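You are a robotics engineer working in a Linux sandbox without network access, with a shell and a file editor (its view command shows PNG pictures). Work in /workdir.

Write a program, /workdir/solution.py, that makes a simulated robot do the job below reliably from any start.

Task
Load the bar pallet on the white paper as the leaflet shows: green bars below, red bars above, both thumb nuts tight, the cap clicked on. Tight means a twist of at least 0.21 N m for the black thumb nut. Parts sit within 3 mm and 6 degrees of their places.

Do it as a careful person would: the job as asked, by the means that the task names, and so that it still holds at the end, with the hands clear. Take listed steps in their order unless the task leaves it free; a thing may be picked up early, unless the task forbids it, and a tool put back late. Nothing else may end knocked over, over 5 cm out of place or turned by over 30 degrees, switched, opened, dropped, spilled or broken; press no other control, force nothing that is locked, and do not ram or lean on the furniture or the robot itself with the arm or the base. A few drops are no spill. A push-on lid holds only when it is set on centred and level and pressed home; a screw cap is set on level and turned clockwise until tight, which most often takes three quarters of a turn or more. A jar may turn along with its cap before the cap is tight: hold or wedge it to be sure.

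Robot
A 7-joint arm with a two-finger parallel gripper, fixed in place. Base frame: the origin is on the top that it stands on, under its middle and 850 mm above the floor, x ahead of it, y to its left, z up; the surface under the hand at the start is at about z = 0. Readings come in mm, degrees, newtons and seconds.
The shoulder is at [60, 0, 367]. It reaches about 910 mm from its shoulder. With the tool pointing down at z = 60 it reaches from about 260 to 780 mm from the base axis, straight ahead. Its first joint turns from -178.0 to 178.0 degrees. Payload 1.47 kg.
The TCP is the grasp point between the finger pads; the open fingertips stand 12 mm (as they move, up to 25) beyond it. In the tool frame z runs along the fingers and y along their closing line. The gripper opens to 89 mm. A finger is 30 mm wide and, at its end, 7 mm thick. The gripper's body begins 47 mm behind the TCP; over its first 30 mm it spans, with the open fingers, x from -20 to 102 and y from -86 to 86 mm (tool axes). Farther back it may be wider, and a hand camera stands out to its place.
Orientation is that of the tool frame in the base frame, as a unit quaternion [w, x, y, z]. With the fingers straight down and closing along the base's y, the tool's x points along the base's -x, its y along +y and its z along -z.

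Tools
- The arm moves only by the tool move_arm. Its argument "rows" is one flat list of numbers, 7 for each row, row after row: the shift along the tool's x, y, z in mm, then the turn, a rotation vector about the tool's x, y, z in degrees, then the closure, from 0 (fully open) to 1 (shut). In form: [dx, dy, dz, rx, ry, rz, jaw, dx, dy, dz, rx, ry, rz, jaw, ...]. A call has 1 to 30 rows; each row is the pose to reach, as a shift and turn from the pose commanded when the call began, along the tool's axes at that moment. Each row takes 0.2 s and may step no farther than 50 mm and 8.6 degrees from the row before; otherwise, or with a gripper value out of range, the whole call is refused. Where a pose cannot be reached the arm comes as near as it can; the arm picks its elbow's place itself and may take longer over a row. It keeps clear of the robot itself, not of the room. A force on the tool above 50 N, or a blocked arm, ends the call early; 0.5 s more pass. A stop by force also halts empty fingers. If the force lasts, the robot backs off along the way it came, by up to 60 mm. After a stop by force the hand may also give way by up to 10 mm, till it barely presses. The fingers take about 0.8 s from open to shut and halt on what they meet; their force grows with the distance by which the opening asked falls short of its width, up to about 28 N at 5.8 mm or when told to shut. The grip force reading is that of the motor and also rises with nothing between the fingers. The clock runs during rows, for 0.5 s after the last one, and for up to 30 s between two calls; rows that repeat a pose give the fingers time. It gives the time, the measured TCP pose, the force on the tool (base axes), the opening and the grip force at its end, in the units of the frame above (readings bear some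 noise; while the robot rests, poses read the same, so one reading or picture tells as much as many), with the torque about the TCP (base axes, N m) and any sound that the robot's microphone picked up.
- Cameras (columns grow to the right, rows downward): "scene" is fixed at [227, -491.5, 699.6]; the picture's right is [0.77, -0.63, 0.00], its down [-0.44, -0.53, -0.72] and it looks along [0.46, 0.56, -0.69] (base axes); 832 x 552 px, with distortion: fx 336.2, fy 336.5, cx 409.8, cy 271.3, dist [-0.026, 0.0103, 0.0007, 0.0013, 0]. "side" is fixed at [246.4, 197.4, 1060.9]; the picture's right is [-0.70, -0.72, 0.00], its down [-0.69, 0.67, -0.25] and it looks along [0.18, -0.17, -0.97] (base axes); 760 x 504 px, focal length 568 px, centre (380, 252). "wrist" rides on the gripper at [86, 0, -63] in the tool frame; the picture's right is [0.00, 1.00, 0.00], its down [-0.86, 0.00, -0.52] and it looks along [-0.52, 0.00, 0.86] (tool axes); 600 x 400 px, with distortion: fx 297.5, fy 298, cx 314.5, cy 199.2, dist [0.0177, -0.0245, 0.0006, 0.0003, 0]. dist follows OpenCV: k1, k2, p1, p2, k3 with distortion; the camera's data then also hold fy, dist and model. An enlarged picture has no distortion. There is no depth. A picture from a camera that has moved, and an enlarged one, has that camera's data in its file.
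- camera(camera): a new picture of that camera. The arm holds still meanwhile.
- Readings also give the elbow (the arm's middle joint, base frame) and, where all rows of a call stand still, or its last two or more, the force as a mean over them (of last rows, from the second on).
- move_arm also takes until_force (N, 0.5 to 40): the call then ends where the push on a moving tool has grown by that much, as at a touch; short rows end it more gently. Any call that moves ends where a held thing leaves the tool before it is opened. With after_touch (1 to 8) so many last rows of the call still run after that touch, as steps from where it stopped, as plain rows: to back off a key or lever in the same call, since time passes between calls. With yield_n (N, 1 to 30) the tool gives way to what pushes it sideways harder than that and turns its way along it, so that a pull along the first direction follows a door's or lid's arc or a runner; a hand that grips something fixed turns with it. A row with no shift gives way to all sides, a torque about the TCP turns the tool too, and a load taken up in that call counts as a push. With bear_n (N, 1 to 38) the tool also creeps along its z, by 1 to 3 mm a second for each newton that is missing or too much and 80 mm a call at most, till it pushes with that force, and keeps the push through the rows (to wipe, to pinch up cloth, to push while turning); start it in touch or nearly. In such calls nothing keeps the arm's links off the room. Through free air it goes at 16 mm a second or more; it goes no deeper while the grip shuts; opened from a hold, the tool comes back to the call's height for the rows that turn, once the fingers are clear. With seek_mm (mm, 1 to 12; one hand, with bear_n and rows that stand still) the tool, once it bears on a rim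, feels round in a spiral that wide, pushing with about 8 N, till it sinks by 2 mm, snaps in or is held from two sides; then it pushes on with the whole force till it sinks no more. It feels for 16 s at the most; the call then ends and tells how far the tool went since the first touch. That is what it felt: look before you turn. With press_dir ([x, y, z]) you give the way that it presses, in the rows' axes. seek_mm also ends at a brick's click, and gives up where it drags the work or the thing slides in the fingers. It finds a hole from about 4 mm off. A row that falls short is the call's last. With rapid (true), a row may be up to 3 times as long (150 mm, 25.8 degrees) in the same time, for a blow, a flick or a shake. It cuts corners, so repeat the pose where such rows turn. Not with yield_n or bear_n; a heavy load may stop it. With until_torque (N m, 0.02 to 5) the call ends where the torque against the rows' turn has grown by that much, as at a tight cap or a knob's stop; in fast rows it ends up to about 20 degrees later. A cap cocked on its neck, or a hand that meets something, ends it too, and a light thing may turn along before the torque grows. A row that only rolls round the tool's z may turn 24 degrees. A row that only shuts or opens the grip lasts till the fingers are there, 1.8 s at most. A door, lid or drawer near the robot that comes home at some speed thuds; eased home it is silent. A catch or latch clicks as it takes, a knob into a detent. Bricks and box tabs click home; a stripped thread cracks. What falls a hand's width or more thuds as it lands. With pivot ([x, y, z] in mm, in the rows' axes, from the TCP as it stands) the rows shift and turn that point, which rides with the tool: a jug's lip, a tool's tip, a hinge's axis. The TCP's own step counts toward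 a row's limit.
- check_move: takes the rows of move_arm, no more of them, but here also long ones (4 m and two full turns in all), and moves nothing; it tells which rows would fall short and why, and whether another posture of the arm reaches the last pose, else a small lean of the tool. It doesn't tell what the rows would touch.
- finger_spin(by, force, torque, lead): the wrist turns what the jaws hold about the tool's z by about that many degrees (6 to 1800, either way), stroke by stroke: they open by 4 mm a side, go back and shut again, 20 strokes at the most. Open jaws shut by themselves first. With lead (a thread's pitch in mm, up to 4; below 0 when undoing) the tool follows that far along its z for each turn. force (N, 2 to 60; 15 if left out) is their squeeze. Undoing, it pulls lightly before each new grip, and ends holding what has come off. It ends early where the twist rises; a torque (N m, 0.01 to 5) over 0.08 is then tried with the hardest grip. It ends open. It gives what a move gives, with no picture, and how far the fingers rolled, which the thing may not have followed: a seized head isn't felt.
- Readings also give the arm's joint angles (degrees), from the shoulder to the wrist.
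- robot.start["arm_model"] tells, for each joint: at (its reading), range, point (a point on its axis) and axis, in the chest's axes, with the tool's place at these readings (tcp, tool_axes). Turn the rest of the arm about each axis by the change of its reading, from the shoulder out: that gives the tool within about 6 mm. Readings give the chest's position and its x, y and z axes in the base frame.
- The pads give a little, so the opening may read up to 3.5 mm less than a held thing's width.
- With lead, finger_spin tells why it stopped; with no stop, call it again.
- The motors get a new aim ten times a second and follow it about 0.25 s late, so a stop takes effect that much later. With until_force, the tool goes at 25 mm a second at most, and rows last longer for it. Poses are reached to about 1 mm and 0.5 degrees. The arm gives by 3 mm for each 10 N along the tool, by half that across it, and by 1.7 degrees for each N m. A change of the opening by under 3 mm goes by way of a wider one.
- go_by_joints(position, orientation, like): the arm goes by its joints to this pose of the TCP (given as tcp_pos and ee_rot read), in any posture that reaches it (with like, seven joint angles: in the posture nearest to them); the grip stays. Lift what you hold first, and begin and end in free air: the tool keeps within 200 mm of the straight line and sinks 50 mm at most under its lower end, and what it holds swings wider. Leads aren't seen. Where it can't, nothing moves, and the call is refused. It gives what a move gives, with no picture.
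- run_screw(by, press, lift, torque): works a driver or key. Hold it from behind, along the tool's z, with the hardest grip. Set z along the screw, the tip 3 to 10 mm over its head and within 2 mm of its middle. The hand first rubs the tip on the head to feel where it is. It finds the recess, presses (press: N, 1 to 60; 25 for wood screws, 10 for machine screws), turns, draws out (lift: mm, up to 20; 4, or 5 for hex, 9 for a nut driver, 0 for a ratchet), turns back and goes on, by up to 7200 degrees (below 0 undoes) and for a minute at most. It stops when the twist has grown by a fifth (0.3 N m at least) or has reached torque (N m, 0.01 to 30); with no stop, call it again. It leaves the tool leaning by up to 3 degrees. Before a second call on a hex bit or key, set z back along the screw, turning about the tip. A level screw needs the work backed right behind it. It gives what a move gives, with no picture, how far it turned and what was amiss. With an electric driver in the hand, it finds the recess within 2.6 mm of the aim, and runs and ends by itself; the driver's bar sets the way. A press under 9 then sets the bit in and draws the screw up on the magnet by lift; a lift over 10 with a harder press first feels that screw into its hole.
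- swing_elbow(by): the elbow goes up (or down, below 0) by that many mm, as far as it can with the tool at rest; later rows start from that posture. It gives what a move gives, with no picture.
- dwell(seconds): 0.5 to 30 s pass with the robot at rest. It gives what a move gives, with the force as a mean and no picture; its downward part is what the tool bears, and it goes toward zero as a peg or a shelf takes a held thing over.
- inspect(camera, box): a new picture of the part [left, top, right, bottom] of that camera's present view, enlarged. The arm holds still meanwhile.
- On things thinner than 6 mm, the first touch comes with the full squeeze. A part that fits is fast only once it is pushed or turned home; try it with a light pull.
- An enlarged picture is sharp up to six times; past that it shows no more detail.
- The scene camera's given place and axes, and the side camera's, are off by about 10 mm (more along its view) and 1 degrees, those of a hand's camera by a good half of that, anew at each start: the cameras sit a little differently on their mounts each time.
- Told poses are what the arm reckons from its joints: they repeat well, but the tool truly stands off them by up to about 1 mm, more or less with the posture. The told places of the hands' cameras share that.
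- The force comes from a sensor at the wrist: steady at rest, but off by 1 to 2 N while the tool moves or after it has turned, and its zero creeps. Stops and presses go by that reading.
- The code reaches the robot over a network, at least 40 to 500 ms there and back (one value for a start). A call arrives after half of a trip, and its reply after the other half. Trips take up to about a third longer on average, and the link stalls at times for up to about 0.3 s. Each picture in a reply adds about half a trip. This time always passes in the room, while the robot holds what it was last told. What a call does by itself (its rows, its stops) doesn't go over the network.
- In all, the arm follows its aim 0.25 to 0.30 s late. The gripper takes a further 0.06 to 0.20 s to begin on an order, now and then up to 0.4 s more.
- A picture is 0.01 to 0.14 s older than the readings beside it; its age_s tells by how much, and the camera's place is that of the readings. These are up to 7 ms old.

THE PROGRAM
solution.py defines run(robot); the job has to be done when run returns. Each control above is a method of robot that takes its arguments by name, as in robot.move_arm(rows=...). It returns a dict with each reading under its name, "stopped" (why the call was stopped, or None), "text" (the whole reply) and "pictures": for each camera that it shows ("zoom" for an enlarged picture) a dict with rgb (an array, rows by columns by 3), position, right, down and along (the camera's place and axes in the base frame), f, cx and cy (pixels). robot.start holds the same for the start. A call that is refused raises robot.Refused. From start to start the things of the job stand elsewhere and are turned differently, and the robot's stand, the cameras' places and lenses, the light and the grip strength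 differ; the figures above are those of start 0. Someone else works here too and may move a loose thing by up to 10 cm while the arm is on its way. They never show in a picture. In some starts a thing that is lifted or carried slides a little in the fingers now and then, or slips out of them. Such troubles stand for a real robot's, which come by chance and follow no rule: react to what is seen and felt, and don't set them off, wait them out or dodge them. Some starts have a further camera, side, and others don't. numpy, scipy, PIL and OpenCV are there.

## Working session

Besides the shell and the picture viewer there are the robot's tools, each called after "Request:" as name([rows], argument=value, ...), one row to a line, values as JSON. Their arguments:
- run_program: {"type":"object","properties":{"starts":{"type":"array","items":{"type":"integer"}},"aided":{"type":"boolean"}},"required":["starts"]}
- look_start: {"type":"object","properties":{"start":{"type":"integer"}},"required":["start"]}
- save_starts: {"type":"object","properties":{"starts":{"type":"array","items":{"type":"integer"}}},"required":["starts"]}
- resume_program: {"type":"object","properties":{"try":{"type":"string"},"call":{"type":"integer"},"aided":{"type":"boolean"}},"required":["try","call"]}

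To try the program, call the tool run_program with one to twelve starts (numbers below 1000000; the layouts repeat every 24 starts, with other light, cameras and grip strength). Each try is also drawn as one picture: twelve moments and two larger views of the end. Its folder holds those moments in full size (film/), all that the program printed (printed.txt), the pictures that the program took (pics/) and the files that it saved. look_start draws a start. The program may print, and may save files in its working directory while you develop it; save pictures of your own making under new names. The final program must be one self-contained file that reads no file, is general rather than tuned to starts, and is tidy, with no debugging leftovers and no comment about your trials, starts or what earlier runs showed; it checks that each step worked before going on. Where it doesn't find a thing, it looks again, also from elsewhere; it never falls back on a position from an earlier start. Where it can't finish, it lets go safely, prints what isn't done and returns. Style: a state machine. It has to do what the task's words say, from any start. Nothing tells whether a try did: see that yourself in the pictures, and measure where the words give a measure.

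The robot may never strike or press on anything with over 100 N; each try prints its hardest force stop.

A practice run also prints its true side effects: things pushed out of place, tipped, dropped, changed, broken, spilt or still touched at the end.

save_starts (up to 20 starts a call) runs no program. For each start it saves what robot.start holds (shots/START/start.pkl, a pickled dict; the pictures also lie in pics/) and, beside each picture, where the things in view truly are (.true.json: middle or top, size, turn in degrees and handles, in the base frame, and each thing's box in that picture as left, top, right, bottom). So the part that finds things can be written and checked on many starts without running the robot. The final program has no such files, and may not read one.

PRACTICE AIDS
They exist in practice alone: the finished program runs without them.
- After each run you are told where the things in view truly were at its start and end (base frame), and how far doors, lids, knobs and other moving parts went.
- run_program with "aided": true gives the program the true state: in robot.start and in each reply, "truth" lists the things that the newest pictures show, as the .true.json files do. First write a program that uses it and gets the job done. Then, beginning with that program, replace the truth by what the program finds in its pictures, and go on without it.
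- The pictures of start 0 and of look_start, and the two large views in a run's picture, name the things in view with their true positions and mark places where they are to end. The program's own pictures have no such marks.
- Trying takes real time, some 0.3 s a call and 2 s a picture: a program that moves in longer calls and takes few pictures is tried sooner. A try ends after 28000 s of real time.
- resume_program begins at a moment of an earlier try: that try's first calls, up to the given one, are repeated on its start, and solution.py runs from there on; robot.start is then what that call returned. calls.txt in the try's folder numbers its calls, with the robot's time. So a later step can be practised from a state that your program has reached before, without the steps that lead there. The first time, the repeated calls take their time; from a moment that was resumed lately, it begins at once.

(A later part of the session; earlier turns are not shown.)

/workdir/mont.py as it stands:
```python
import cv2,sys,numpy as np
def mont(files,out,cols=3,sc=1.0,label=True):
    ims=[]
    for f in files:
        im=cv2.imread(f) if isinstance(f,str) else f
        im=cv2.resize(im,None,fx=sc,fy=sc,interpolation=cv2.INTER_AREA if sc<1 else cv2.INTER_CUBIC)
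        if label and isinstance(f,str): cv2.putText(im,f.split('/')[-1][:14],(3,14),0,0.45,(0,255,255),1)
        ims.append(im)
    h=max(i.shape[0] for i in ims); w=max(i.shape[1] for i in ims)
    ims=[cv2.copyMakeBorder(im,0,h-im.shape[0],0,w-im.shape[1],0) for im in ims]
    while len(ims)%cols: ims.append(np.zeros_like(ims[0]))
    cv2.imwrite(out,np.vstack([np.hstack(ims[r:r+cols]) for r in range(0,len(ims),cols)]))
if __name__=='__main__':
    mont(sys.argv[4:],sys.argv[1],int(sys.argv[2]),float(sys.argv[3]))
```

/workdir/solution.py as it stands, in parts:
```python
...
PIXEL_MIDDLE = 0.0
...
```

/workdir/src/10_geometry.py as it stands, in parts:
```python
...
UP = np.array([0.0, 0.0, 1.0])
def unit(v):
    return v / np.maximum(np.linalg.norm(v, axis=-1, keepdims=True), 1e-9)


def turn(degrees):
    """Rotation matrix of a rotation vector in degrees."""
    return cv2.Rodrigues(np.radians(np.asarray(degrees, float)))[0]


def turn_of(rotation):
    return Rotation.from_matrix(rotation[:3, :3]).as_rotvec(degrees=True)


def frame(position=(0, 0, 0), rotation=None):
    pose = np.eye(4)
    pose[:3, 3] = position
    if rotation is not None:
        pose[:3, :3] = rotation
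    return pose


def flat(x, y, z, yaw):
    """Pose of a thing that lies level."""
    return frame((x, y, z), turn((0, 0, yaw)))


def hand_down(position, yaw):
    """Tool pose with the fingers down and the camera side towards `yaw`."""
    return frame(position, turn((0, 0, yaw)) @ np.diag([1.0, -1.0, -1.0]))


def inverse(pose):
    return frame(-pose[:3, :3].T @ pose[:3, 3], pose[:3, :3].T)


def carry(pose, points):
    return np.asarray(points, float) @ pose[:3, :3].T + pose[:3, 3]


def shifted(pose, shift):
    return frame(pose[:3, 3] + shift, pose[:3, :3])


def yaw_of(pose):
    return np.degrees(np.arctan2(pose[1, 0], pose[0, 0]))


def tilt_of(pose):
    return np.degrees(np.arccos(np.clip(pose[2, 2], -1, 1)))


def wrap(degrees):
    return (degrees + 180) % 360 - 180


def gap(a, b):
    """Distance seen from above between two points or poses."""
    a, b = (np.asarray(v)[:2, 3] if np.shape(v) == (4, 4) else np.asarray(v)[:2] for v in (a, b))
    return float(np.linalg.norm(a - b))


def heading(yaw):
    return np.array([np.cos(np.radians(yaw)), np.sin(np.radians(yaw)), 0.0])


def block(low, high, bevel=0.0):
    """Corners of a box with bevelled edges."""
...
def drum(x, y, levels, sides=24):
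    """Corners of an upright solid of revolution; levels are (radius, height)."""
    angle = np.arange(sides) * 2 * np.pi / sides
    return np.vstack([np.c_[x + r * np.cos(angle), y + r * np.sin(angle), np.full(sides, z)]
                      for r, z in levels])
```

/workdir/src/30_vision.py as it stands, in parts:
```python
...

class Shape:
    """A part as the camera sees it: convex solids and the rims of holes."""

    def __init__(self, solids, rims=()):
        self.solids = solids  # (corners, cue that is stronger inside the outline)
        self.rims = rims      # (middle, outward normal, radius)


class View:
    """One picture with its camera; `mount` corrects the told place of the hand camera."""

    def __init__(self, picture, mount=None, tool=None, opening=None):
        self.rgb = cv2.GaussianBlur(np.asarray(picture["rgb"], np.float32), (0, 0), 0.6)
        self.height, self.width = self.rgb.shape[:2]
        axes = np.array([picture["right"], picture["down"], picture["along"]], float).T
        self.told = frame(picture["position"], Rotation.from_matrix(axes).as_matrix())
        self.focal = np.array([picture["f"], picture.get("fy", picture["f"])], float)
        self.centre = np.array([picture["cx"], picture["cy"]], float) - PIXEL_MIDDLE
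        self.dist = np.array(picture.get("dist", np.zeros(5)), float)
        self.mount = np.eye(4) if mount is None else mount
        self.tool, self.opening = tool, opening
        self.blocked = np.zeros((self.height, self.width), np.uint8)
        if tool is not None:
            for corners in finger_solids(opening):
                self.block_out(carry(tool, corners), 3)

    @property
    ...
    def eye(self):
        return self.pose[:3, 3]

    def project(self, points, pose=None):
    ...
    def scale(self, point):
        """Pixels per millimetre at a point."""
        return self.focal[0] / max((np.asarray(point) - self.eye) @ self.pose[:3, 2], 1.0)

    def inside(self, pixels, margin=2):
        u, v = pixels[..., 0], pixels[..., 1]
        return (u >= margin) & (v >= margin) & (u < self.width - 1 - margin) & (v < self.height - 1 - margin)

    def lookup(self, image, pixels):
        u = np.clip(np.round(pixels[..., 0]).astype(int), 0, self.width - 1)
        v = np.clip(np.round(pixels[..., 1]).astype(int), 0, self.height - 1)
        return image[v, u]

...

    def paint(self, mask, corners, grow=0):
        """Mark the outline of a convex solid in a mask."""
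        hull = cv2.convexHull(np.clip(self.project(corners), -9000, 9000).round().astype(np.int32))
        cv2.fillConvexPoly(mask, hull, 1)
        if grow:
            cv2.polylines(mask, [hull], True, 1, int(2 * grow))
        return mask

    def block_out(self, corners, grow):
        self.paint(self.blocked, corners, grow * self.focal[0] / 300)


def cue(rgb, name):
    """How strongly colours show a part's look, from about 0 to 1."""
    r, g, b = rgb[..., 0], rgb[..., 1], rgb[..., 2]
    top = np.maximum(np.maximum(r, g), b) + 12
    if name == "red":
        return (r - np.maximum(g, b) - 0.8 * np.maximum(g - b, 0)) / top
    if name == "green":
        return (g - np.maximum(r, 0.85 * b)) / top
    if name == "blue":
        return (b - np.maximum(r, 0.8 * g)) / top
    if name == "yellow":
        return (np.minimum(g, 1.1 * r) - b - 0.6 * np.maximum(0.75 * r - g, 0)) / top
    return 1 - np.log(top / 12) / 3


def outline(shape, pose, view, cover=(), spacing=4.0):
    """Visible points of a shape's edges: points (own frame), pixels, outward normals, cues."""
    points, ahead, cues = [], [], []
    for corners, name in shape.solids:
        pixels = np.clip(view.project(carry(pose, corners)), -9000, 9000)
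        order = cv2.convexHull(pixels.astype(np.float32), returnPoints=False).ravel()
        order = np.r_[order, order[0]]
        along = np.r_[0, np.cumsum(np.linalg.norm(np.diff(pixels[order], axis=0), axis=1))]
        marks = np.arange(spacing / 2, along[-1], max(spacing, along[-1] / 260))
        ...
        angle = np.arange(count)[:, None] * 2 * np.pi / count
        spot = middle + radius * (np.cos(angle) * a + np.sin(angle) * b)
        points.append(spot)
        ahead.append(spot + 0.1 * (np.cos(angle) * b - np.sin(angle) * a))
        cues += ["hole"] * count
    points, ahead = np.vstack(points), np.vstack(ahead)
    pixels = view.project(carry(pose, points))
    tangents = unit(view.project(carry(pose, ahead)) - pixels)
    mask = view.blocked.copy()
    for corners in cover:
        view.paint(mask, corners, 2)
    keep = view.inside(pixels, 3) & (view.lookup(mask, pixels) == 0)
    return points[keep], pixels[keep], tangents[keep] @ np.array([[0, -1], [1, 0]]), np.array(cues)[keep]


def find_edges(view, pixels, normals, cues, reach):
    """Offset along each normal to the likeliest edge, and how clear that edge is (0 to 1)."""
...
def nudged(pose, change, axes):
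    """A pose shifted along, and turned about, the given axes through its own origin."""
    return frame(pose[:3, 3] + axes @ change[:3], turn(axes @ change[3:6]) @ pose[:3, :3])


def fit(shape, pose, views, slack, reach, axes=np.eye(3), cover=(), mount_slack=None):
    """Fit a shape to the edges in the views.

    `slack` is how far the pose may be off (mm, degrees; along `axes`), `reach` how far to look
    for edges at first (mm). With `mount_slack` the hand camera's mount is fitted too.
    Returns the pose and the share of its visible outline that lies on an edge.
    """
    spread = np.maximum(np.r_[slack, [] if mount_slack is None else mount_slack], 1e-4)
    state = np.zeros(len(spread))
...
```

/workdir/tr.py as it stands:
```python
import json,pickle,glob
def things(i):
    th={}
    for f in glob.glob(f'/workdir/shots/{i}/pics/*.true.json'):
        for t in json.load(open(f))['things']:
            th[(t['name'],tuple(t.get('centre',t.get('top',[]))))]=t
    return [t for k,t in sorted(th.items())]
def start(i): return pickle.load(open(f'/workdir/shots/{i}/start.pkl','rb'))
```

View /workdir/tmp/a.png

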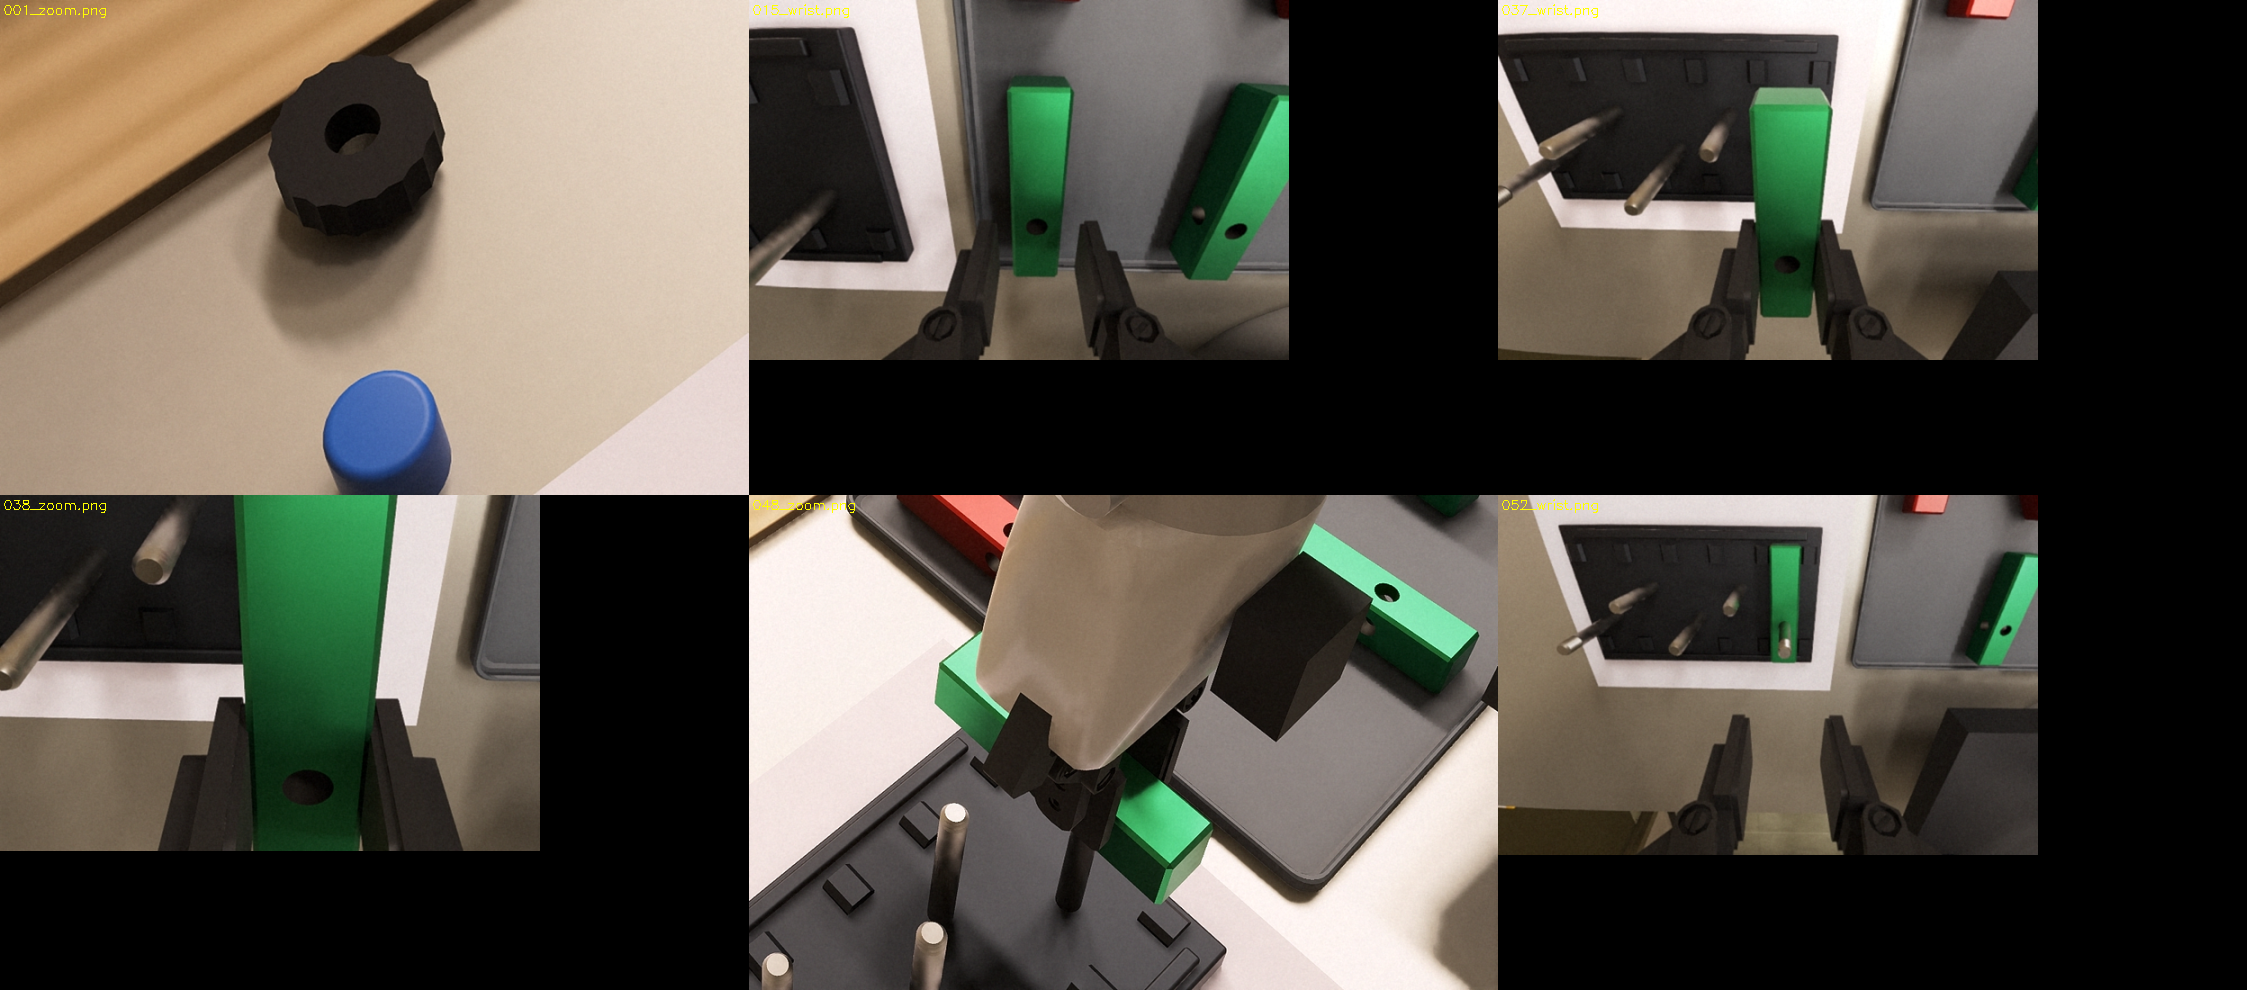

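```bash
cd /workdir
cat > src/00_head.py <<'E'
import itertools

import cv2
import numpy as np
from scipy.spatial.transform import Rotation

E
cat > src/20_parts.py <<'E'
# ---------------------------------------------------------------- the parts and the hand

# Every part has its origin in its middle and its holes along z. A bar's x points to its hole.
# The pallet's origin is under its middle; pins 0, 2 and 4 stand on its +y side.
PINS = [(41.0 * (k - 2), 14.0 * (-1) ** k, top) for k, top in enumerate((92.0, 78.0, 88.0, 78.0, 92.0))]
BAR_HOLE = 14.0
PALLET_TOP = 12.0
HALF = {"green": (52.5, 12.5, 12.5), "red": (52.5, 12.5, 12.5), "divider": (110.0, 25.0, 4.0),
        "strap": (110.0, 25.0, 4.0), "nut": (15.5, 15.5, 8.0), "cap": (10.0, 10.0, 9.0),
        "pallet": (113.0, 65.0, 6.0)}
BARS, PLATES, ROUND = ("green", "red"), ("divider", "strap"), ("nut", "cap")
# The leaflet's steps: part, height of its underside on the pallet, pins.
LEAFLET = [("green", 12.0, (0, 1, 2, 3, 4)), ("divider", 37.0, (2,)), ("red", 45.0, (0, 1, 2, 3, 4)),
           ("strap", 70.0, (2,)), ("nut", 78.0, (0, 4)), ("cap", 78.0, (2,))]


class Shape:
    """A part as the camera sees it: convex solids and the rims of holes."""

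    def __init__(self, solids, rims=()):
        self.solids = solids  # (corners, the cue that is stronger inside the outline)
        self.rims = rims      # (middle, outward normal, radius)
        self.corners = solids[0][0]


def make_shape(kind):
    half = np.array(HALF[kind])
    if kind in BARS:
        normals = np.array([UP, -UP, (0, 1, 0), (0, -1, 0)])
        return Shape([(block(-half, half, 1.5), kind)], [((BAR_HOLE, 0, 0) + 12.5 * n, n, 5.4) for n in normals])
    if kind in PLATES:
        rims = [((x, y, 0) + 4 * n, n, 5.5) for x, y, _ in PINS for n in (UP, -UP)]
        return Shape([(block(-half, half), "yellow" if kind == "divider" else "any")], rims)
    if kind == "nut":
        return Shape([(drum(0, 0, [(8, -8), (15.5, -2), (15.5, 8)]), "dark")], [(8 * n, n, 5.2) for n in (UP, -UP)])
    if kind == "cap":
        return Shape([(drum(0, 0, [(10, -9), (10, 7.4), (8.4, 9)]), "blue")], [(-9 * UP, -UP, 5.2)])
    pins = [(drum(x, y, [(5, top - 22), (5, top - 2.5), (3.6, top)], 16), "any") for x, y, top in PINS]
    return Shape([(block((-113, -65, 0), (113, 65, PALLET_TOP), 1.5), "dark")] + pins)


def skin(low, high, spacing):
    """Points on the faces of a box."""
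    ticks = [np.linspace(a, b, int(np.ceil((b - a) / spacing)) + 1) for a, b in zip(low, high)]
    grid = np.stack(np.meshgrid(*ticks), -1).reshape(-1, 3)
    return grid[(np.isclose(grid, low) | np.isclose(grid, high)).any(1)]


def make_skin(kind):
    half = np.array(HALF[kind])
    if kind in ROUND:
        return drum(0, 0, [(r * half[0], z * half[2]) for r in (0.5, 1) for z in (-1, 0, 1)], 16)
    if kind == "pallet":
        pins = [drum(x, y, [(5, z) for z in np.arange(top, PALLET_TOP, -5)], 8) for x, y, top in PINS]
        return np.vstack(pins + [skin((-113, -65, 0), (113, 65, PALLET_TOP + 4), 8)])
    return skin(-half, half, 6)


SHAPE = {kind: make_shape(kind) for kind in HALF}
SKIN = {kind: make_skin(kind) for kind in HALF}


def seat_on_pallet(kind, level, pin):
    """Where a part belongs, in the pallet's frame."""
    x, y, _ = PINS[pin]
    z = level + HALF[kind][2]
    if kind in BARS:
        return flat(x, 0, z, 90 * np.sign(y))
    return flat(0, 0, z, 0) if kind in PLATES else flat(x, y, z, 0)


class Part:
    def __init__(self, kind, pose, share=1.0):
        self.kind, self.pose, self.share = kind, pose, share

    @property
    def middle(self):
        return self.pose[:3, 3]

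    @property
    def corners(self):
        return carry(self.pose, SHAPE[self.kind].corners)

    @property
    def points(self):
        return carry(self.pose, SKIN[self.kind])


FULL_OPENING = 88.8
CAMERA_IN_TOOL = np.array([86.0, 0.0, -63.0])


def tip_reach(opening):
    """How far the fingertips stand beyond the TCP."""
    return np.sqrt(55.0 ** 2 - (opening / 2 - 9) ** 2) - 30.0


def finger_boxes(opening):
    """Both fingers with their links as (low, high) corners in the tool frame."""
    tip, inner = tip_reach(opening), opening / 2
    one = [((-15, inner, tip - 20), (15, inner + 7, tip)), ((-16, inner, tip - 38), (16, inner + 13, tip - 20)),
           ((-16, inner, tip - 50), (16, inner + 22, tip - 38)), ((-16, inner, tip - 70), (16, inner + 34, tip - 50))]
    return one + [((a[0], -b[1], a[2]), (b[0], -a[1], b[2])) for a, b in one]


def hand_boxes(opening):
    wide = max(55.0, opening / 2 + 42)
    return np.array(finger_boxes(opening) + [
        ((-10, -wide, -100), (10, wide, -45)), ((-22, -55, -75), (22, 55, -47)),
        ((-32, -58, -110), (32, 58, -75)), ((-44, -58, -210), (44, 58, -110)),
        ((-68, -26, -145), (-30, 26, -82)), ((66, -17, -86), (104, 17, -46)), ((30, -8, -125), (80, 8, -70))], float)


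def hand_clearance(tool, opening, points):
    """Least distance from the hand to the points; below zero where it would hit one."""
    local = carry(inverse(tool), points)
    local = local[(np.abs(local - (18, 0, -92)) < (125, 125, 158)).all(1)]
    if not len(local):
        return 40.0
    boxes = hand_boxes(opening)
    outside = np.maximum(boxes[:, 0, None] - local, local - boxes[:, 1, None])
    return float(min(40.0, (np.linalg.norm(np.maximum(outside, 0), axis=2) + np.minimum(outside.max(2), 0)).min()))


def hand_lowest(tool, opening):
    """Heights of the lowest point of the fingertips and of the rest of the hand."""
    heights = [carry(tool, block(*box))[:, 2].min() for box in hand_boxes(opening)]
    return min(heights[0], heights[4]), min(heights[1:4] + heights[5:])


# The robot's own plate and foot.
STAND = np.vstack([skin((-135, -132, 74), (141, 212, 101), 10), drum(60, 0, [(64, z) for z in range(105, 300, 10)], 36)])

E
python3 - <<'E'
s=open('/workdir/src/30_vision.py').read()
a=s.index('class Shape:'); b=s.index('class View:')
s=s[:a]+s[b:]
s=s.replace('''            for corners in finger_solids(opening):
                self.block_out(carry(tool, corners), 3)
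''','''            for box in finger_boxes(opening):
                self.paint(self.blocked, carry(tool, block(*box)), 1, self.focal[0] / 100)
''')
s=s.replace('''        self.centre = np.array([picture["cx"], picture["cy"]], float) - PIXEL_MIDDLE''','''        self.centre = np.array([picture["cx"], picture["cy"]], float) - 0.5''')
a=s.index('    def paint('); b=s.index('def cue(')
s=s[:a]+'''    def paint(self, image, corners, value, grow):
        """Fill the outline of a convex solid, grown by so many pixels."""
        hull = cv2.convexHull(np.clip(self.project(corners), -9000, 9000).round().astype(np.int32))
        cv2.fillConvexPoly(image, hull, value)
        cv2.polylines(image, [hull], True, value, max(1, int(2 * grow)))

    def heights(self, cover):
        """For each pixel, the height under which things are hidden by fingers or by `cover`."""
        image = np.full(self.blocked.shape, -99, np.float32)
        for corners in sorted(cover, key=lambda c: c[:, 2].max()):
            self.paint(image, corners, float(corners[:, 2].max()) - 3, 2)
        image[self.blocked > 0] = 9999
        return image


'''+s[b:]
s=s.replace('def outline(shape, pose, view, cover=(), spacing=4.0):','def outline(shape, pose, view, heights, spacing=4.0):')
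s=s.replace('''    mask = view.blocked.copy()
    for corners in cover:
        view.paint(mask, corners, 2)
    keep = view.inside(pixels, 3) & (view.lookup(mask, pixels) == 0)
''','''    keep = view.inside(pixels, 3) & (view.lookup(heights, pixels) < carry(pose, points)[:, 2])
''')
a=s.index('def fit(shape')
s=s[:a]+'''def match_edges(shape, pose, view, heights, reach):
    """Pair a shape's outline with edges: misses (pixels), clearness, span and how the misses move."""
    points, pixels, normals, cues = outline(shape, pose, view, heights)
    if len(points) < 8:
        return None
    span = float(np.clip(np.ceil(reach * view.scale(pose[:3, 3])), 2, 60))
    offsets, clear = find_edges(view, pixels, normals, cues, span)
    world = carry(pose, points)
    pull = np.stack([((view.project(world + 0.05 * axis) - pixels) * normals).sum(1) / 0.05 for axis in np.eye(3)], 1)
    return offsets, clear, span, world, pull


def fit_together(parts, views, slack, reach, axes=np.eye(3), cover=(), mount_slack=None):
    """Fit parts to the edges in the views, setting each one's pose and its share of outline on an edge.

    `slack` is how far a pose may be off (mm and degrees, along `axes`) and `reach` how far to look
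    for edges at first (mm). With `mount_slack` the hand camera's mount is fitted as well.
    """
    spread = np.maximum(np.r_[np.tile(slack, len(parts)), np.zeros(6) if mount_slack is None else mount_slack], 1e-4)
    state = np.zeros(len(spread))
    first, mount = [part.pose for part in parts], views[0].mount
    first_mount = mount.copy()
    heights = [view.heights(cover) for view in views]
    for share in (1, 1, 0.6, 0.35, 0.2, 0, 0):
        found = []
        for k, part in enumerate(parts):
            part.share = 0.0
            for view, hidden in zip(views, heights):
                match = match_edges(SHAPE[part.kind], part.pose, view, hidden, share * reach)
                if match is None:
                    continue
                offsets, clear, span, world, pull = match
                slopes = np.zeros((len(offsets), len(state)))
                slopes[:, 6 * k:6 * k + 6] = np.c_[pull @ axes, np.radians(np.cross(world - part.middle, pull)) @ axes]
                slopes[:, -6:] = -np.c_[pull @ view.pose[:3, :3],
                                        np.radians(np.cross(world - view.eye, pull)) @ view.pose[:3, :3]]
                found.append((slopes, offsets, clear, np.full(len(clear), span / 4), np.full(len(clear), k)))
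        if not found:
            return
        slopes, offsets, clear, width, owner = (np.concatenate(column) for column in zip(*found))
        step = np.zeros(len(state))
        for soft in (4, 2, 1, 1, 1):
            weight = clear / (1 + ((slopes @ step - offsets) / (soft * width)) ** 2) ** 2 / (1 + width ** 2)
            normal = slopes.T @ (slopes * weight[:, None]) + np.diag(spread ** -2.0)
            step = np.linalg.solve(normal, slopes.T @ (weight * offsets) - state / spread ** 2)
        state = state + step
        on_edge = (np.abs(slopes @ step - offsets) < 1.0) & (clear > 0.2)
        for k, part in enumerate(parts):
            part.pose = nudged(first[k], state[6 * k:6 * k + 6], axes)
            part.share = float(on_edge[owner == k].sum() / max((owner == k).sum(), 20))
        if mount_slack is not None:
            mount[:] = first_mount @ frame(state[-6:-3], turn(state[-3:]))


def fit(kind, pose, views, slack, reach, axes=np.eye(3), cover=()):
    part = Part(kind, pose)
    fit_together([part], views, slack, reach, axes, cover)
    return part

'''
open('/workdir/src/30_vision.py','w').write(s)
E
cat > src/50_arm.py <<'E'
# ---------------------------------------------------------------- the arm

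class Chain:
    """The arm's kinematics, from the model that the robot tells."""

    def __init__(self, start):
        model, chest = start["arm_model"], np.array(start["chest position"], float)
        self.zero = np.array(model["at"], float)
        self.limits = np.array(model["range"], float) + (4, -4)
        self.limits[3] = (26, 174)
        self.points = np.array(model["point"], float) + chest
        self.axes = unit(np.array(model["axis"], float))
        self.tool = frame(model["tcp"] + chest, Rotation.from_matrix(np.array(model["tool_axes"]).T).as_matrix())
        self.shoulder = self.points[0]

    def forward(self, joints):
        """Tool pose, and a point on each joint's axis with that axis."""
        rotation, shift, points, axes = np.eye(3), np.zeros(3), [], []
        for point, axis, angle in zip(self.points, self.axes, joints - self.zero):
            points.append(rotation @ point + shift)
            axes.append(rotation @ axis)
            rotation = rotation @ turn(axis * angle)
            shift = points[-1] - rotation @ point
        return frame(shift, rotation) @ self.tool, np.array(points), np.array(axes)

    def solve(self, goal, like, weights=(0.05, 0.05, 1, 0.05, 0.3, 0.05, 0.02)):
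        """Joint angles for a tool pose, in a posture near `like`; None if there are none."""
        joints = np.clip(like, *self.limits.T)
        for count in range(45):
            pose, points, axes = self.forward(joints)
            miss = np.r_[(goal[:3, 3] - pose[:3, 3]) / 300, np.radians(turn_of(goal[:3, :3] @ pose[:3, :3].T))]
            if count > 12 and np.linalg.norm(miss) < 3e-4:
                return joints
            slopes = np.vstack([np.cross(axes, pose[:3, 3] - points).T / 300, axes.T])
            pull = np.square(weights) * (3e-3 if count < 12 else 0.0)
            stiff = pull + (2e-3 if count < 12 else 2e-4)
            for _ in range(3):
                step = np.degrees(np.linalg.solve(slopes.T @ slopes + np.diag(stiff),
                                                  slopes.T @ miss + pull * np.radians(like - joints)))
                stuck = ((joints <= self.limits[:, 0]) & (step < -1e-3)) | ((joints >= self.limits[:, 1]) & (step > 1e-3))
                if not stuck.any():
                    break
                stiff = stiff + 1e4 * stuck
            joints = np.clip(joints + step * min(1, 25 / max(np.abs(step).max(), 1e-9)), *self.limits.T)
        return None

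    def clear_of_itself(self, joints):
        _, points, _ = self.forward(joints)
        wrist = [points[4], points[6], points[6] - 90 * self.forward(joints)[0][:3, 2]]
        return gap(points[4], self.shoulder) > 165 and min(gap(p, self.shoulder) for p in wrist) > 125

    def postures(self, goal):
        """Elbow-up postures for a tool pose. Close to the base the wrist is turned outwards."""
        away = goal[:3, 3] - self.shoulder
        bearing, radius = np.degrees(np.arctan2(away[1], away[0])), np.hypot(*away[:2])
        for twist in (0,) if radius > 430 else (0, 160, -160) if radius > 255 else (160, -160, 0):
            lean = np.interp(radius, (200, 700), (5, 55)) + (20 if twist else 0)
            like = np.array([bearing, lean, 0, np.interp(radius, (200, 700), (155, 60)), twist, 5 if twist else 35, 0])
            like[6] = wrap(yaw_of(self.forward(like)[0]) - yaw_of(goal))
            joints = self.solve(goal, like)
            if joints is not None and abs(joints[2]) < 50 and self.clear_of_itself(joints):
                yield joints

    def legs(self, start, end, depth=3):
        """Postures to pass through so that the tool keeps to a level arc round the base."""
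        (a, _, _), (b, _, _) = self.forward(start), self.forward(end)
        ends = [pose[:3, 3] - self.shoulder for pose in (a, b)]
        polar = np.array([(np.hypot(*v[:2]), np.arctan2(v[1], v[0]), v[2]) for v in ends])

        def on_arc(share, least=0.0):
            radius, bearing, z = polar[0] + share * (polar[1] - polar[0])
            return self.shoulder + max(radius, least) * heading(np.degrees(bearing)) + z * UP

        strays = False
        for share in (0.25, 0.5, 0.75):
            pose = self.forward(start + share * (end - start))[0]
            off = pose[:3, 3] - on_arc(share)
            lean = np.linalg.norm(pose[:3, 2] - (a[:3, 2] + share * (b[:3, 2] - a[:3, 2])))
            strays |= np.linalg.norm(off) > 55 or off[2] < -8 or lean > 0.17
        if depth and strays:
            like = (start + end) / 2
            pose = self.forward(like)[0]
            level = turn(np.degrees(np.cross(pose[:3, 2], unit(a[:3, 2] + b[:3, 2])))) @ pose[:3, :3]
            middle = self.solve(frame(on_arc(0.5, 290 if abs(end[4] - start[4]) > 100 else 0), level), like, np.ones(7))
            if middle is not None:
                return self.legs(start, middle, depth - 1) + self.legs(middle, end, depth - 1)
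        return [end]


class Arm:
    """The robot's calls, in base-frame poses. `aim` is the pose that it was last told."""

    def __init__(self, robot):
        self.robot, self.reading = robot, robot.start
        self.chain = Chain(robot.start)
        self.aim = self.pose
        self.closure = 0.0
        self.mount = np.eye(4)
        self.heard = ""

    @property
    def pose(self):
        w, x, y, z = self.reading["ee_rot"]
        return frame(self.reading["tcp_pos"], Rotation.from_quat([x, y, z, w]).as_matrix())

    @property
    def joints(self):
        return np.array(self.reading["joint angles"], float)

    @property
    def opening(self):
        return self.reading["opening"]

    @property
    def force(self):
        return np.array(self.reading["force"], float)

    def call(self, name, **arguments):
        self.reading = getattr(self.robot, name)(**arguments)
        self.heard += " " + self.reading["text"]
        return self.reading["stopped"]

    def rows(self, goal, step=35.0, swing=7.0):
        change = inverse(self.aim) @ goal
        whole = np.r_[change[:3, 3], turn_of(change)]
        count = int(max(1, np.ceil(np.linalg.norm(whole[:3]) / step), np.ceil(np.linalg.norm(whole[3:]) / swing)))
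        return [[*(whole * k / count), self.closure] for k in range(1, count + 1)]

    def move(self, goal, step=35.0, swing=7.0, **guard):
        """Move straight to a pose; returns whether the move ran to its end."""
        while True:
            rows = self.rows(goal, step, swing)
            begin, last = self.aim, np.array(rows[:30][-1])
            stopped = self.call("move_arm", rows=[float(v) for row in rows[:30] for v in row], **guard)
            self.aim = begin @ frame(last[:3], turn(last[3:6]))
            if stopped and "row's line" in stopped:
                way = self.aim[:3, 3] - begin[:3, 3]
                share = np.clip((self.pose[:3, 3] - begin[:3, 3]) @ way / max(way @ way, 1e-6), 0, 1)
                self.aim = begin @ frame(share * last[:3], turn(share * last[3:6]))
            elif stopped or np.linalg.norm(self.aim[:3, 3] - self.pose[:3, 3]) > 6:
                self.aim = self.pose
                return False
            if stopped or len(rows) <= 30:
                return not stopped

    def shift(self, by, **how):
        return self.move(shifted(self.aim, by), **how)

    def can_move(self, goal):
        reply = self.robot.check_move(rows=[float(v) for row in self.rows(goal, 45.0, 8.0)[:30] for v in row])
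        return "fall short" not in reply["text"] or str(reply.get("would fall short")).startswith("no")

    def travel(self, goal, joints):
        """Go by the joints through free air; returns whether the arm got there."""
        legs = self.chain.legs(self.joints, joints)
        for leg in legs:
            pose = goal if leg is legs[-1] else self.chain.forward(leg)[0]
            x, y, z, w = Rotation.from_matrix(pose[:3, :3]).as_quat()
            try:
                stopped = self.call("go_by_joints", position=pose[:3, 3].tolist(), orientation=[w, x, y, z],
                                    like=leg.tolist())
            except self.robot.Refused:
                if leg is legs[-1]:
                    return False
                continue
            self.aim = self.pose if stopped else pose
            if stopped:
                return False
        return True

    def grip(self, opening):
        self.closure = float(np.clip(1 - opening / FULL_OPENING, 0, 1))
        self.call("move_arm", rows=[0, 0, 0, 0, 0, 0, self.closure])

    def rest(self):
        self.call("dwell", seconds=0.5)

    def look(self, box=None):
        """A picture of the hand camera, or an enlarged part of it."""
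        if box is None:
            self.rest()
            picture = self.robot.camera(camera="wrist")["pictures"]["wrist"]
        else:
            picture = self.robot.inspect(camera="wrist", box=[int(v) for v in box])["pictures"]["zoom"]
        return View(picture, self.mount, self.pose, self.opening)

    def zoom(self, view, point, size):
        """Enlarge so many millimetres round a point of the view just taken."""
        half = np.clip(size * view.scale(point) / 2, 34, view.height / 2) * np.array([view.width / view.height, 1])
        middle = np.clip(view.project(point), half, (view.width, view.height) - half)
        return self.look(np.r_[middle - half, middle + half].round())

    def fixed_views(self):
        names = [name for name in self.robot.start["pictures"] if name != "wrist"]
        return [View(self.robot.camera(camera=name)["pictures"][name]) for name in names]

E
cat > dev.py <<'E'
import glob,json,pickle,sys,os,time
import numpy as np, cv2
from mont import mont
from tr import things,start
for _f in sorted(glob.glob('/workdir/src/*.py')): exec(compile(open(_f).read(),_f,'exec'))
np.set_printoptions(suppress=True,precision=2,linewidth=170)
def loadpic(f):
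    p=json.load(open(f.replace('.png','.json'))); p['rgb']=cv2.imread(f)[...,::-1]; return p
def draw(view,parts,sc=1,cover=(),text=True):
    im=cv2.resize(np.clip(view.rgb,0,255).astype(np.uint8)[...,::-1].copy(),None,fx=sc,fy=sc,interpolation=cv2.INTER_CUBIC)
    H=view.heights(cover)
    for part in parts:
        pts,px,n,c=outline(SHAPE[part.kind],part.pose,view,H)
        if len(px)==0: continue
        o,cl=find_edges(view,px,n,c,2.0)
        for p,nn,oo,k in zip(px,n,o,cl):
            q=((p+.5)*sc-.5); cv2.circle(im,(int(round(q[0])),int(round(q[1]))),0 if sc<1.5 else 1,(255,255,0) if abs(oo)<1.0 and k>.2 else (255,0,255),-1)
        if text:
            q=px.min(0)*sc; cv2.putText(im,'%s%d'%(part.kind[0],part.share*100),(int(q[0]),int(q[1])+8),0,.4,(0,255,255),1)
    return im
E
cat > ex/k1.py <<'E'
import sys; sys.path.insert(0,'/workdir')
from dev import *
ch=Chain(start(4))
t=time.time()
for p in ([195,0,40],[214,10,40],[214,10,150],[205,170,38],[205,170,150],[300,100,40],[400,-200,40],[780,0,40],[775,0,150],[350,100,330],[650,100,330]):
    for yaw in (0,180):
        print(p,yaw,[q.round().astype(int).tolist() for q in ch.postures(hand_down(p,yaw))])
print(time.time()-t)
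q0=np.array(start(4)['joint angles']); q1=next(ch.postures(hand_down([350,200,330],180)))
print(np.round(ch.legs(q0,q1)))
q2=next(ch.postures(hand_down([214,10,150],0))); q3=next(ch.postures(hand_down([218,452,150],0)))
for q in ch.legs(q2,q3): print(q.round(),ch.forward(q)[0][:3,3].round())
d='runs/006_start4/pics/'
mount=np.eye(4); V=lambda n:View(loadpic(glob.glob(d+'%03d_*.png'%n)[0]),mount)
vs=[V(n) for n in (5,8,12,15,19,22)]
P=Part('pallet',flat(218,452,0,90)); fit_together([P],vs,[5,5,0,0,0,2],10,mount_slack=[6,6,6,1,1,1]); print(P.middle,P.share,mount[:3,3],turn_of(mount))
for n,k,p in ((46,'red',flat(346,260,16.5,179)),(47,'red',flat(346,260,16.5,179)),(50,'red',flat(346,260,16.5,179)),(51,'red',flat(346,260,16.5,179)),(26,'strap',flat(513,365,20,90)),(30,'strap',flat(513,365,20,90)),(31,'strap',flat(513,365,20,90)),(43,'nut',flat(403,580,8,0)),(44,'nut',flat(403,580,8,0)),(40,'nut',flat(403,580,8,0)),(43,'cap',flat(347,602,9,0)),(44,'cap',flat(347,602,9,0))):
    t=time.time(); P=fit(k,p,[V(n)],[4,4,4,2,2,3],4); print(n,k,P.middle,round(tilt_of(P.pose),1),round(P.share,2),round(time.time()-t,2))
E
python3 ex/k1.py
```

```text
[195, 0, 40] 0 [[9, 17, -1, 164, 166, 1, -157], [-9, 17, 1, 164, -166, 1, 158]]
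[195, 0, 40] 180 [[9, 17, -1, 164, 166, 1, 23], [-9, 17, 1, 164, -166, 1, -22], [-36, 17, 13, 168, -140, 6, -63]]
[214, 10, 40] 0 [[11, 19, 1, 161, 164, -1, -152], [-3, 19, -1, 161, -164, -1, 160]]
[214, 10, 40] 180 [[11, 19, 1, 161, 164, -1, 28], [-3, 19, -1, 161, -164, -1, -20], [-30, 17, 11, 166, -133, 4, -66]]
[214, 10, 150] 0 [[32, -11, -23, 162, 171, -28, -164], [-24, -11, 24, 162, -171, -28, 171]]
[214, 10, 150] 180 [[32, -11, -23, 162, 171, -28, 17], [-24, -11, 23, 162, -171, -28, -9]]
[205, 170, 38] 0 [[49, 25, 4, 147, 168, -9, -116], [50, 25, -4, 147, -168, -9, -145]]
[205, 170, 38] 180 [[49, 25, 4, 147, 168, -9, 64], [50, 25, -4, 147, -168, -9, 35]]
[205, 170, 150] 0 []
[205, 170, 150] 180 []
[300, 100, 40] 0 [[23, 16, 0, 168, 0, -4, 23], [21, 28, 4, 139, 171, -13, -147], [25, 28, -4, 139, -171, -13, -168]]
[300, 100, 40] 180 [[23, 16, 0, 168, 0, -4, -157], [21, 28, 4, 139, 171, -13, 33], [25, 28, -4, 139, -171, -13, 12]]
[400, -200, 40] 0 [[-30, 26, 0, 143, 0, 11, -30], [-35, 42, 6, 109, 171, -29, 158], [-26, 42, -7, 109, -171, -29, 141]]
[400, -200, 40] 180 [[-30, 26, 0, 143, 0, 11, 150], [-35, 42, 6, 109, 171, -29, -22], [-26, 42, -7, 109, -171, -29, -39]]
[780, 0, 40] 0 []
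[780, 0, 40] 180 []
[775, 0, 150] 0 [[0, 67, 0, 42, 0, 71, 0]]
[775, 0, 150] 180 [[-11, 70, 30, 41, -29, 74, -171]]
[350, 100, 330] 0 [[19, -33, 0, 146, 0, 67, 19]]
[350, 100, 330] 180 [[19, -33, 0, 146, 0, 67, -161]]
[650, 100, 330] 0 [[10, 25, 0, 83, 0, 72, 10]]
[650, 100, 330] 180 [[10, 25, 0, 83, 0, 72, -170]]
0.2049095630645752
[[  35.  -23.    0.  139.   -0.   64. -145.]]
[-30. -19.  49. 165.  31.  29. -10.] [343.  61. 150.]
[ -9. -16.  34. 166.  20.  27.   6.] [332. 101. 150.]
[ 26.  -9.  12. 161.   5.  25.  32.] [312. 192. 150.]
[ 71.  18.   0. 126.   0.  36.  71.] [218. 452. 150.]
[217.18 452.64   0.  ] 0.7518363064008394 [-3.33 -1.32 -2.91] [-0.05  0.2  -0.53]
46 red [345.21 260.7   16.16] 0.5 0.99 0.03
47 red [345.31 260.71  16.34] 0.5 1.0 0.02
50 red [345.52 259.49  14.33] 1.6 0.56 0.02
51 red [345.39 260.09  15.86] 0.2 0.89 0.03
26 strap [512.87 365.6   20.08] 0.3 0.99 0.03
30 strap [514.83 365.58  17.56] 5.1 0.67 0.03
31 strap [512.79 365.57  19.5 ] 0.2 0.99 0.03
43 nut [402.27 580.8    8.73] 0.4 0.97 0.02
44 nut [402.08 581.72  10.57] 0.9 0.75 0.02
40 nut [400.85 580.67  10.79] 0.6 0.69 0.03
43 cap [346.67 602.46   8.14] 0.1 1.0 0.02
44 cap [346.83 602.57   8.57] 0.4 1.0 0.02
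```

```bash
cd /workdir; python3 - <<'E'
s=open('src/50_arm.py').read()
s=s.replace("self.limits[3] = (26, 174)","self.limits[3] = (26, 178)")
a=s.index('    def clear_of_itself'); b=s.index('    def postures')
s=s[:a]+'''    def tidy(self, joints):
        """Whether the elbow is up and the wrist clear of the base."""
        pose, points, _ = self.forward(joints)
        wrist, elbow = points[4] - self.shoulder, points[3] - self.shoulder
        swung = abs(elbow @ unit(np.cross(wrist, UP)))
        return swung < 110 and elbow[2] > 20 and np.hypot(*wrist[:2]) > 138 and gap(points[6], self.shoulder) > 125

'''+s[b:]
s=s.replace("if joints is not None and abs(joints[2]) < 50 and self.clear_of_itself(joints):","if joints is not None and self.tidy(joints):")
s=s.replace("(0, 160, -160) if radius > 255 else (160, -160, 0)","(0, 160, -160) if radius > 215 else (160, -160)")
s=s.replace("(0,) if radius > 430","(0,) if radius > 300")
open('src/50_arm.py','w').write(s)
E
cat > ex/e5.py <<'E'
def run(robot):
    np.set_printoptions(suppress=True,precision=0,linewidth=170)
    a=Arm(robot); ch=a.chain
    G=hand_down([350,200,300],0); print(a.travel(G,next(ch.postures(G)))); a.grip(36)
    for p,yaw in (([205,170,150],0),([214,10,150],0),([214,10,150],90),([195,0,150],0),([200,-45,150],20),([275,0,150],0),([300,0,150],180),([181,-105,150],-45),([158,-144,150],-45)):
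        G=hand_down(p,yaw); low=shifted(G,[0,0,-112])
        for ql in ch.postures(low):
            q=ch.solve(G,ql)
            if q is None: print(p,yaw,ql,'no top'); continue
            t=a.reading['t']; ok=a.travel(G,q)
            r=robot.check_move(rows=[float(v) for row in a.rows(low) for v in row])
            print(p,yaw,ql,q,ok,a.joints,round(a.reading['t']-t),r['text'][:130])
E
cat src/*.py ex/e5.py > solution.py
```

```text
(no output)
```

Request:
run_program(starts=[4])

```text
start 4: the program ran to its end; ended at 230 s after 125 calls; force stops 0; side effects: computer tipped; data jack/cap was pushed out of place; computer was pushed out of place; power lead was pushed out of place; network lead was pushed out of place; picture: runs/009_start4/film.png
truly, at the start (base frame, mm): green anodised bar middle [214.0, 260.0, 17.0], turned -89.0 degrees; green anodised bar middle [262.0, 56.0, 17.0], turned -94.0 degrees; green anodised bar middle [214.0, 160.0, 17.0], turned -90.0 degrees; green anodised bar middle [462.0, 130.0, 13.0], turned -163.0 degrees; green anodised bar middle [338.0, 114.0, 17.0], turned -90.0 degrees; red anodised bar middle [346.0, 260.0, 17.0], turned -91.0 degrees; red anodised bar middle [537.0, 159.0, 13.0], turned 1.0 degrees; red anodised bar middle [341.0, 185.0, 17.0], turned -54.0 degrees; red anodised bar middle [221.0, -34.0, 13.0], turned -179.0 degrees; red anodised bar middle [440.0, -42.0, 13.0], turned 124.0 degrees; yellow divider middle [513.0, 615.0, 22.0], turned -90.0 degrees; white strap middle [513.0, 365.0, 20.0], turned -90.0 degrees; black thumb nut middle [374.0, 428.0, 8.0], turned -121.0 degrees; black thumb nut middle [403.0, 580.0, 8.0], turned -131.0 degrees; blue cap middle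 [347.0, 602.0, 9.0], turned -20.0 degrees; network lead middle [420.0, -174.0, 37.0]
truly, at the end (base frame, mm): green anodised bar middle [214.0, 260.0, 17.0], turned -89.0 degrees; green anodised bar middle [262.0, 56.0, 17.0], turned -94.0 degrees; green anodised bar middle [214.0, 160.0, 17.0], turned -90.0 degrees; green anodised bar middle [462.0, 130.0, 13.0], turned -163.0 degrees; green anodised bar middle [338.0, 114.0, 17.0], turned -90.0 degrees; red anodised bar middle [346.0, 260.0, 17.0], turned -91.0 degrees; red anodised bar middle [537.0, 159.0, 13.0], turned 1.0 degrees; red anodised bar middle [341.0, 185.0, 17.0], turned -54.0 degrees; red anodised bar middle [221.0, -34.0, 13.0], turned -179.0 degrees; red anodised bar middle [440.0, -42.0, 13.0], turned 124.0 degrees; yellow divider middle [513.0, 615.0, 22.0], turned -90.0 degrees; white strap middle [513.0, 365.0, 20.0], turned -90.0 degrees; black thumb nut middle [374.0, 428.0, 8.0], turned -121.0 degrees; black thumb nut middle [403.0, 580.0, 8.0], turned -131.0 degrees; blue cap middle [347.0, 602.0, 9.0], turned -20.0 degrees; power lead middle [138.0, -289.0, -13.0]
ld fall short: row 2, 4 (row 2: joint 5 at its end (1 is at the shoulder); short by 17.0 mm and 0.0 degrees; another posture of
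[200, -45, 150] 20 [ -26.   19.    0.  162. -165.    0.  119.] [ -43.  -12.   21.  164. -171.  -28.  129.] True [ -45.  -12.   22.  164. -170.  -28.  127.] 12 would fall short: row 2, 3, 4 (row 2: joint 5 at its end (1 is at the shoulder); short by 15.0 mm and 0.0 degrees; another posture
[275, 0, 150] 0 [  0.  15.   0. 176.  -0. -11.   0.] [-23. -35.  34. 178.  33.  37. -21.] False [ -4. -14.  -6. 166.  -4.  26. -15.] 7 every row is in reach
[275, 0, 150] 0 [  -0.   24.    4.  149.  168.   -8. -164.] [ -76.    4.   79.  150.  171.  -29. -169.] True [ -83.   26.   98.  155.  136.  -38. -126.] 8 every row is in reach
[275, 0, 150] 0 [   0.   24.   -4.  149. -168.   -8.  164.] [  76.    4.  -79.  150. -171.  -29.  169.] True [  83.   26.  -98.  155. -135.  -38.  125.] 11 every row is in reach
[300, 0, 150] 180 [   2.   16.   -6.  171.  -12.   -7. -171.] [  12.  -25.  -16.  174.  -14.   30. -171.] False [ 46. -40. -61. 172. -58.  44.  21.] 4 every row is in reach
[300, 0, 150] 180 [ -1.  26.   4. 143. 170. -11.  12.] [-40.   7.  44. 145. 171. -30.  11.] True [-40.   6.  44. 145. 171. -30.  11.] 8 every row is in reach
[300, 0, 150] 180 [   1.   26.   -4.  143. -170.  -11.  -12.] [  40.    7.  -44.  145. -171.  -30.  -11.] True [  43.    7.  -47.  146. -170.  -30.  -13.] 13 every row is in reach
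[181, -105, 150] -45 [ -34.   20.    1.  159.  164.   -1. -152.] [ -11.  -10.  -26.  161.  171.  -28. -163.] True [  -6.  -10.  -30.  161.  170.  -28. -162.] 13 would fall short: row 4 (row 4: joint 3 at its end (1 is at the shoulder); short by 8.0 mm and 0.0 degrees; no clear posture reach
[181, -105, 150] -45 [ -48.   20.   -1.  159. -164.   -1.  160.] [ -72.  -10.   27.  161. -171.  -28.  171.] True [-106.  -18.   52.  163. -152.  -31.  146.] 13 would fall short: row 2, 3, 4 (row 2: the arm would meet the robot's body; short by 27.0 mm and 0.0 degrees; no clear posture reac
[158, -144, 150] -45 [ -51.   21.    2.  157.  164.   -3. -168.] [  -2.   -9.  -47.  159.  165.  -28. -171.] True [   1.  -10.  -50.  159.  164.  -29. -169.] 12 every row is in reach
[158, -144, 150] -45 [ -60.   21.   -2.  157. -164.   -3.  146.] [ -94.   -7.   35.  158. -171.  -28.  157.] True [ -95.   -7.   36.  158. -171.  -28.  157.] 13 would fall short: row 1, 3, 4 (row 1: joint 5 at its end (1 is at the shoulder); short by 6.0 mm and 0.0 degrees; another posture
```

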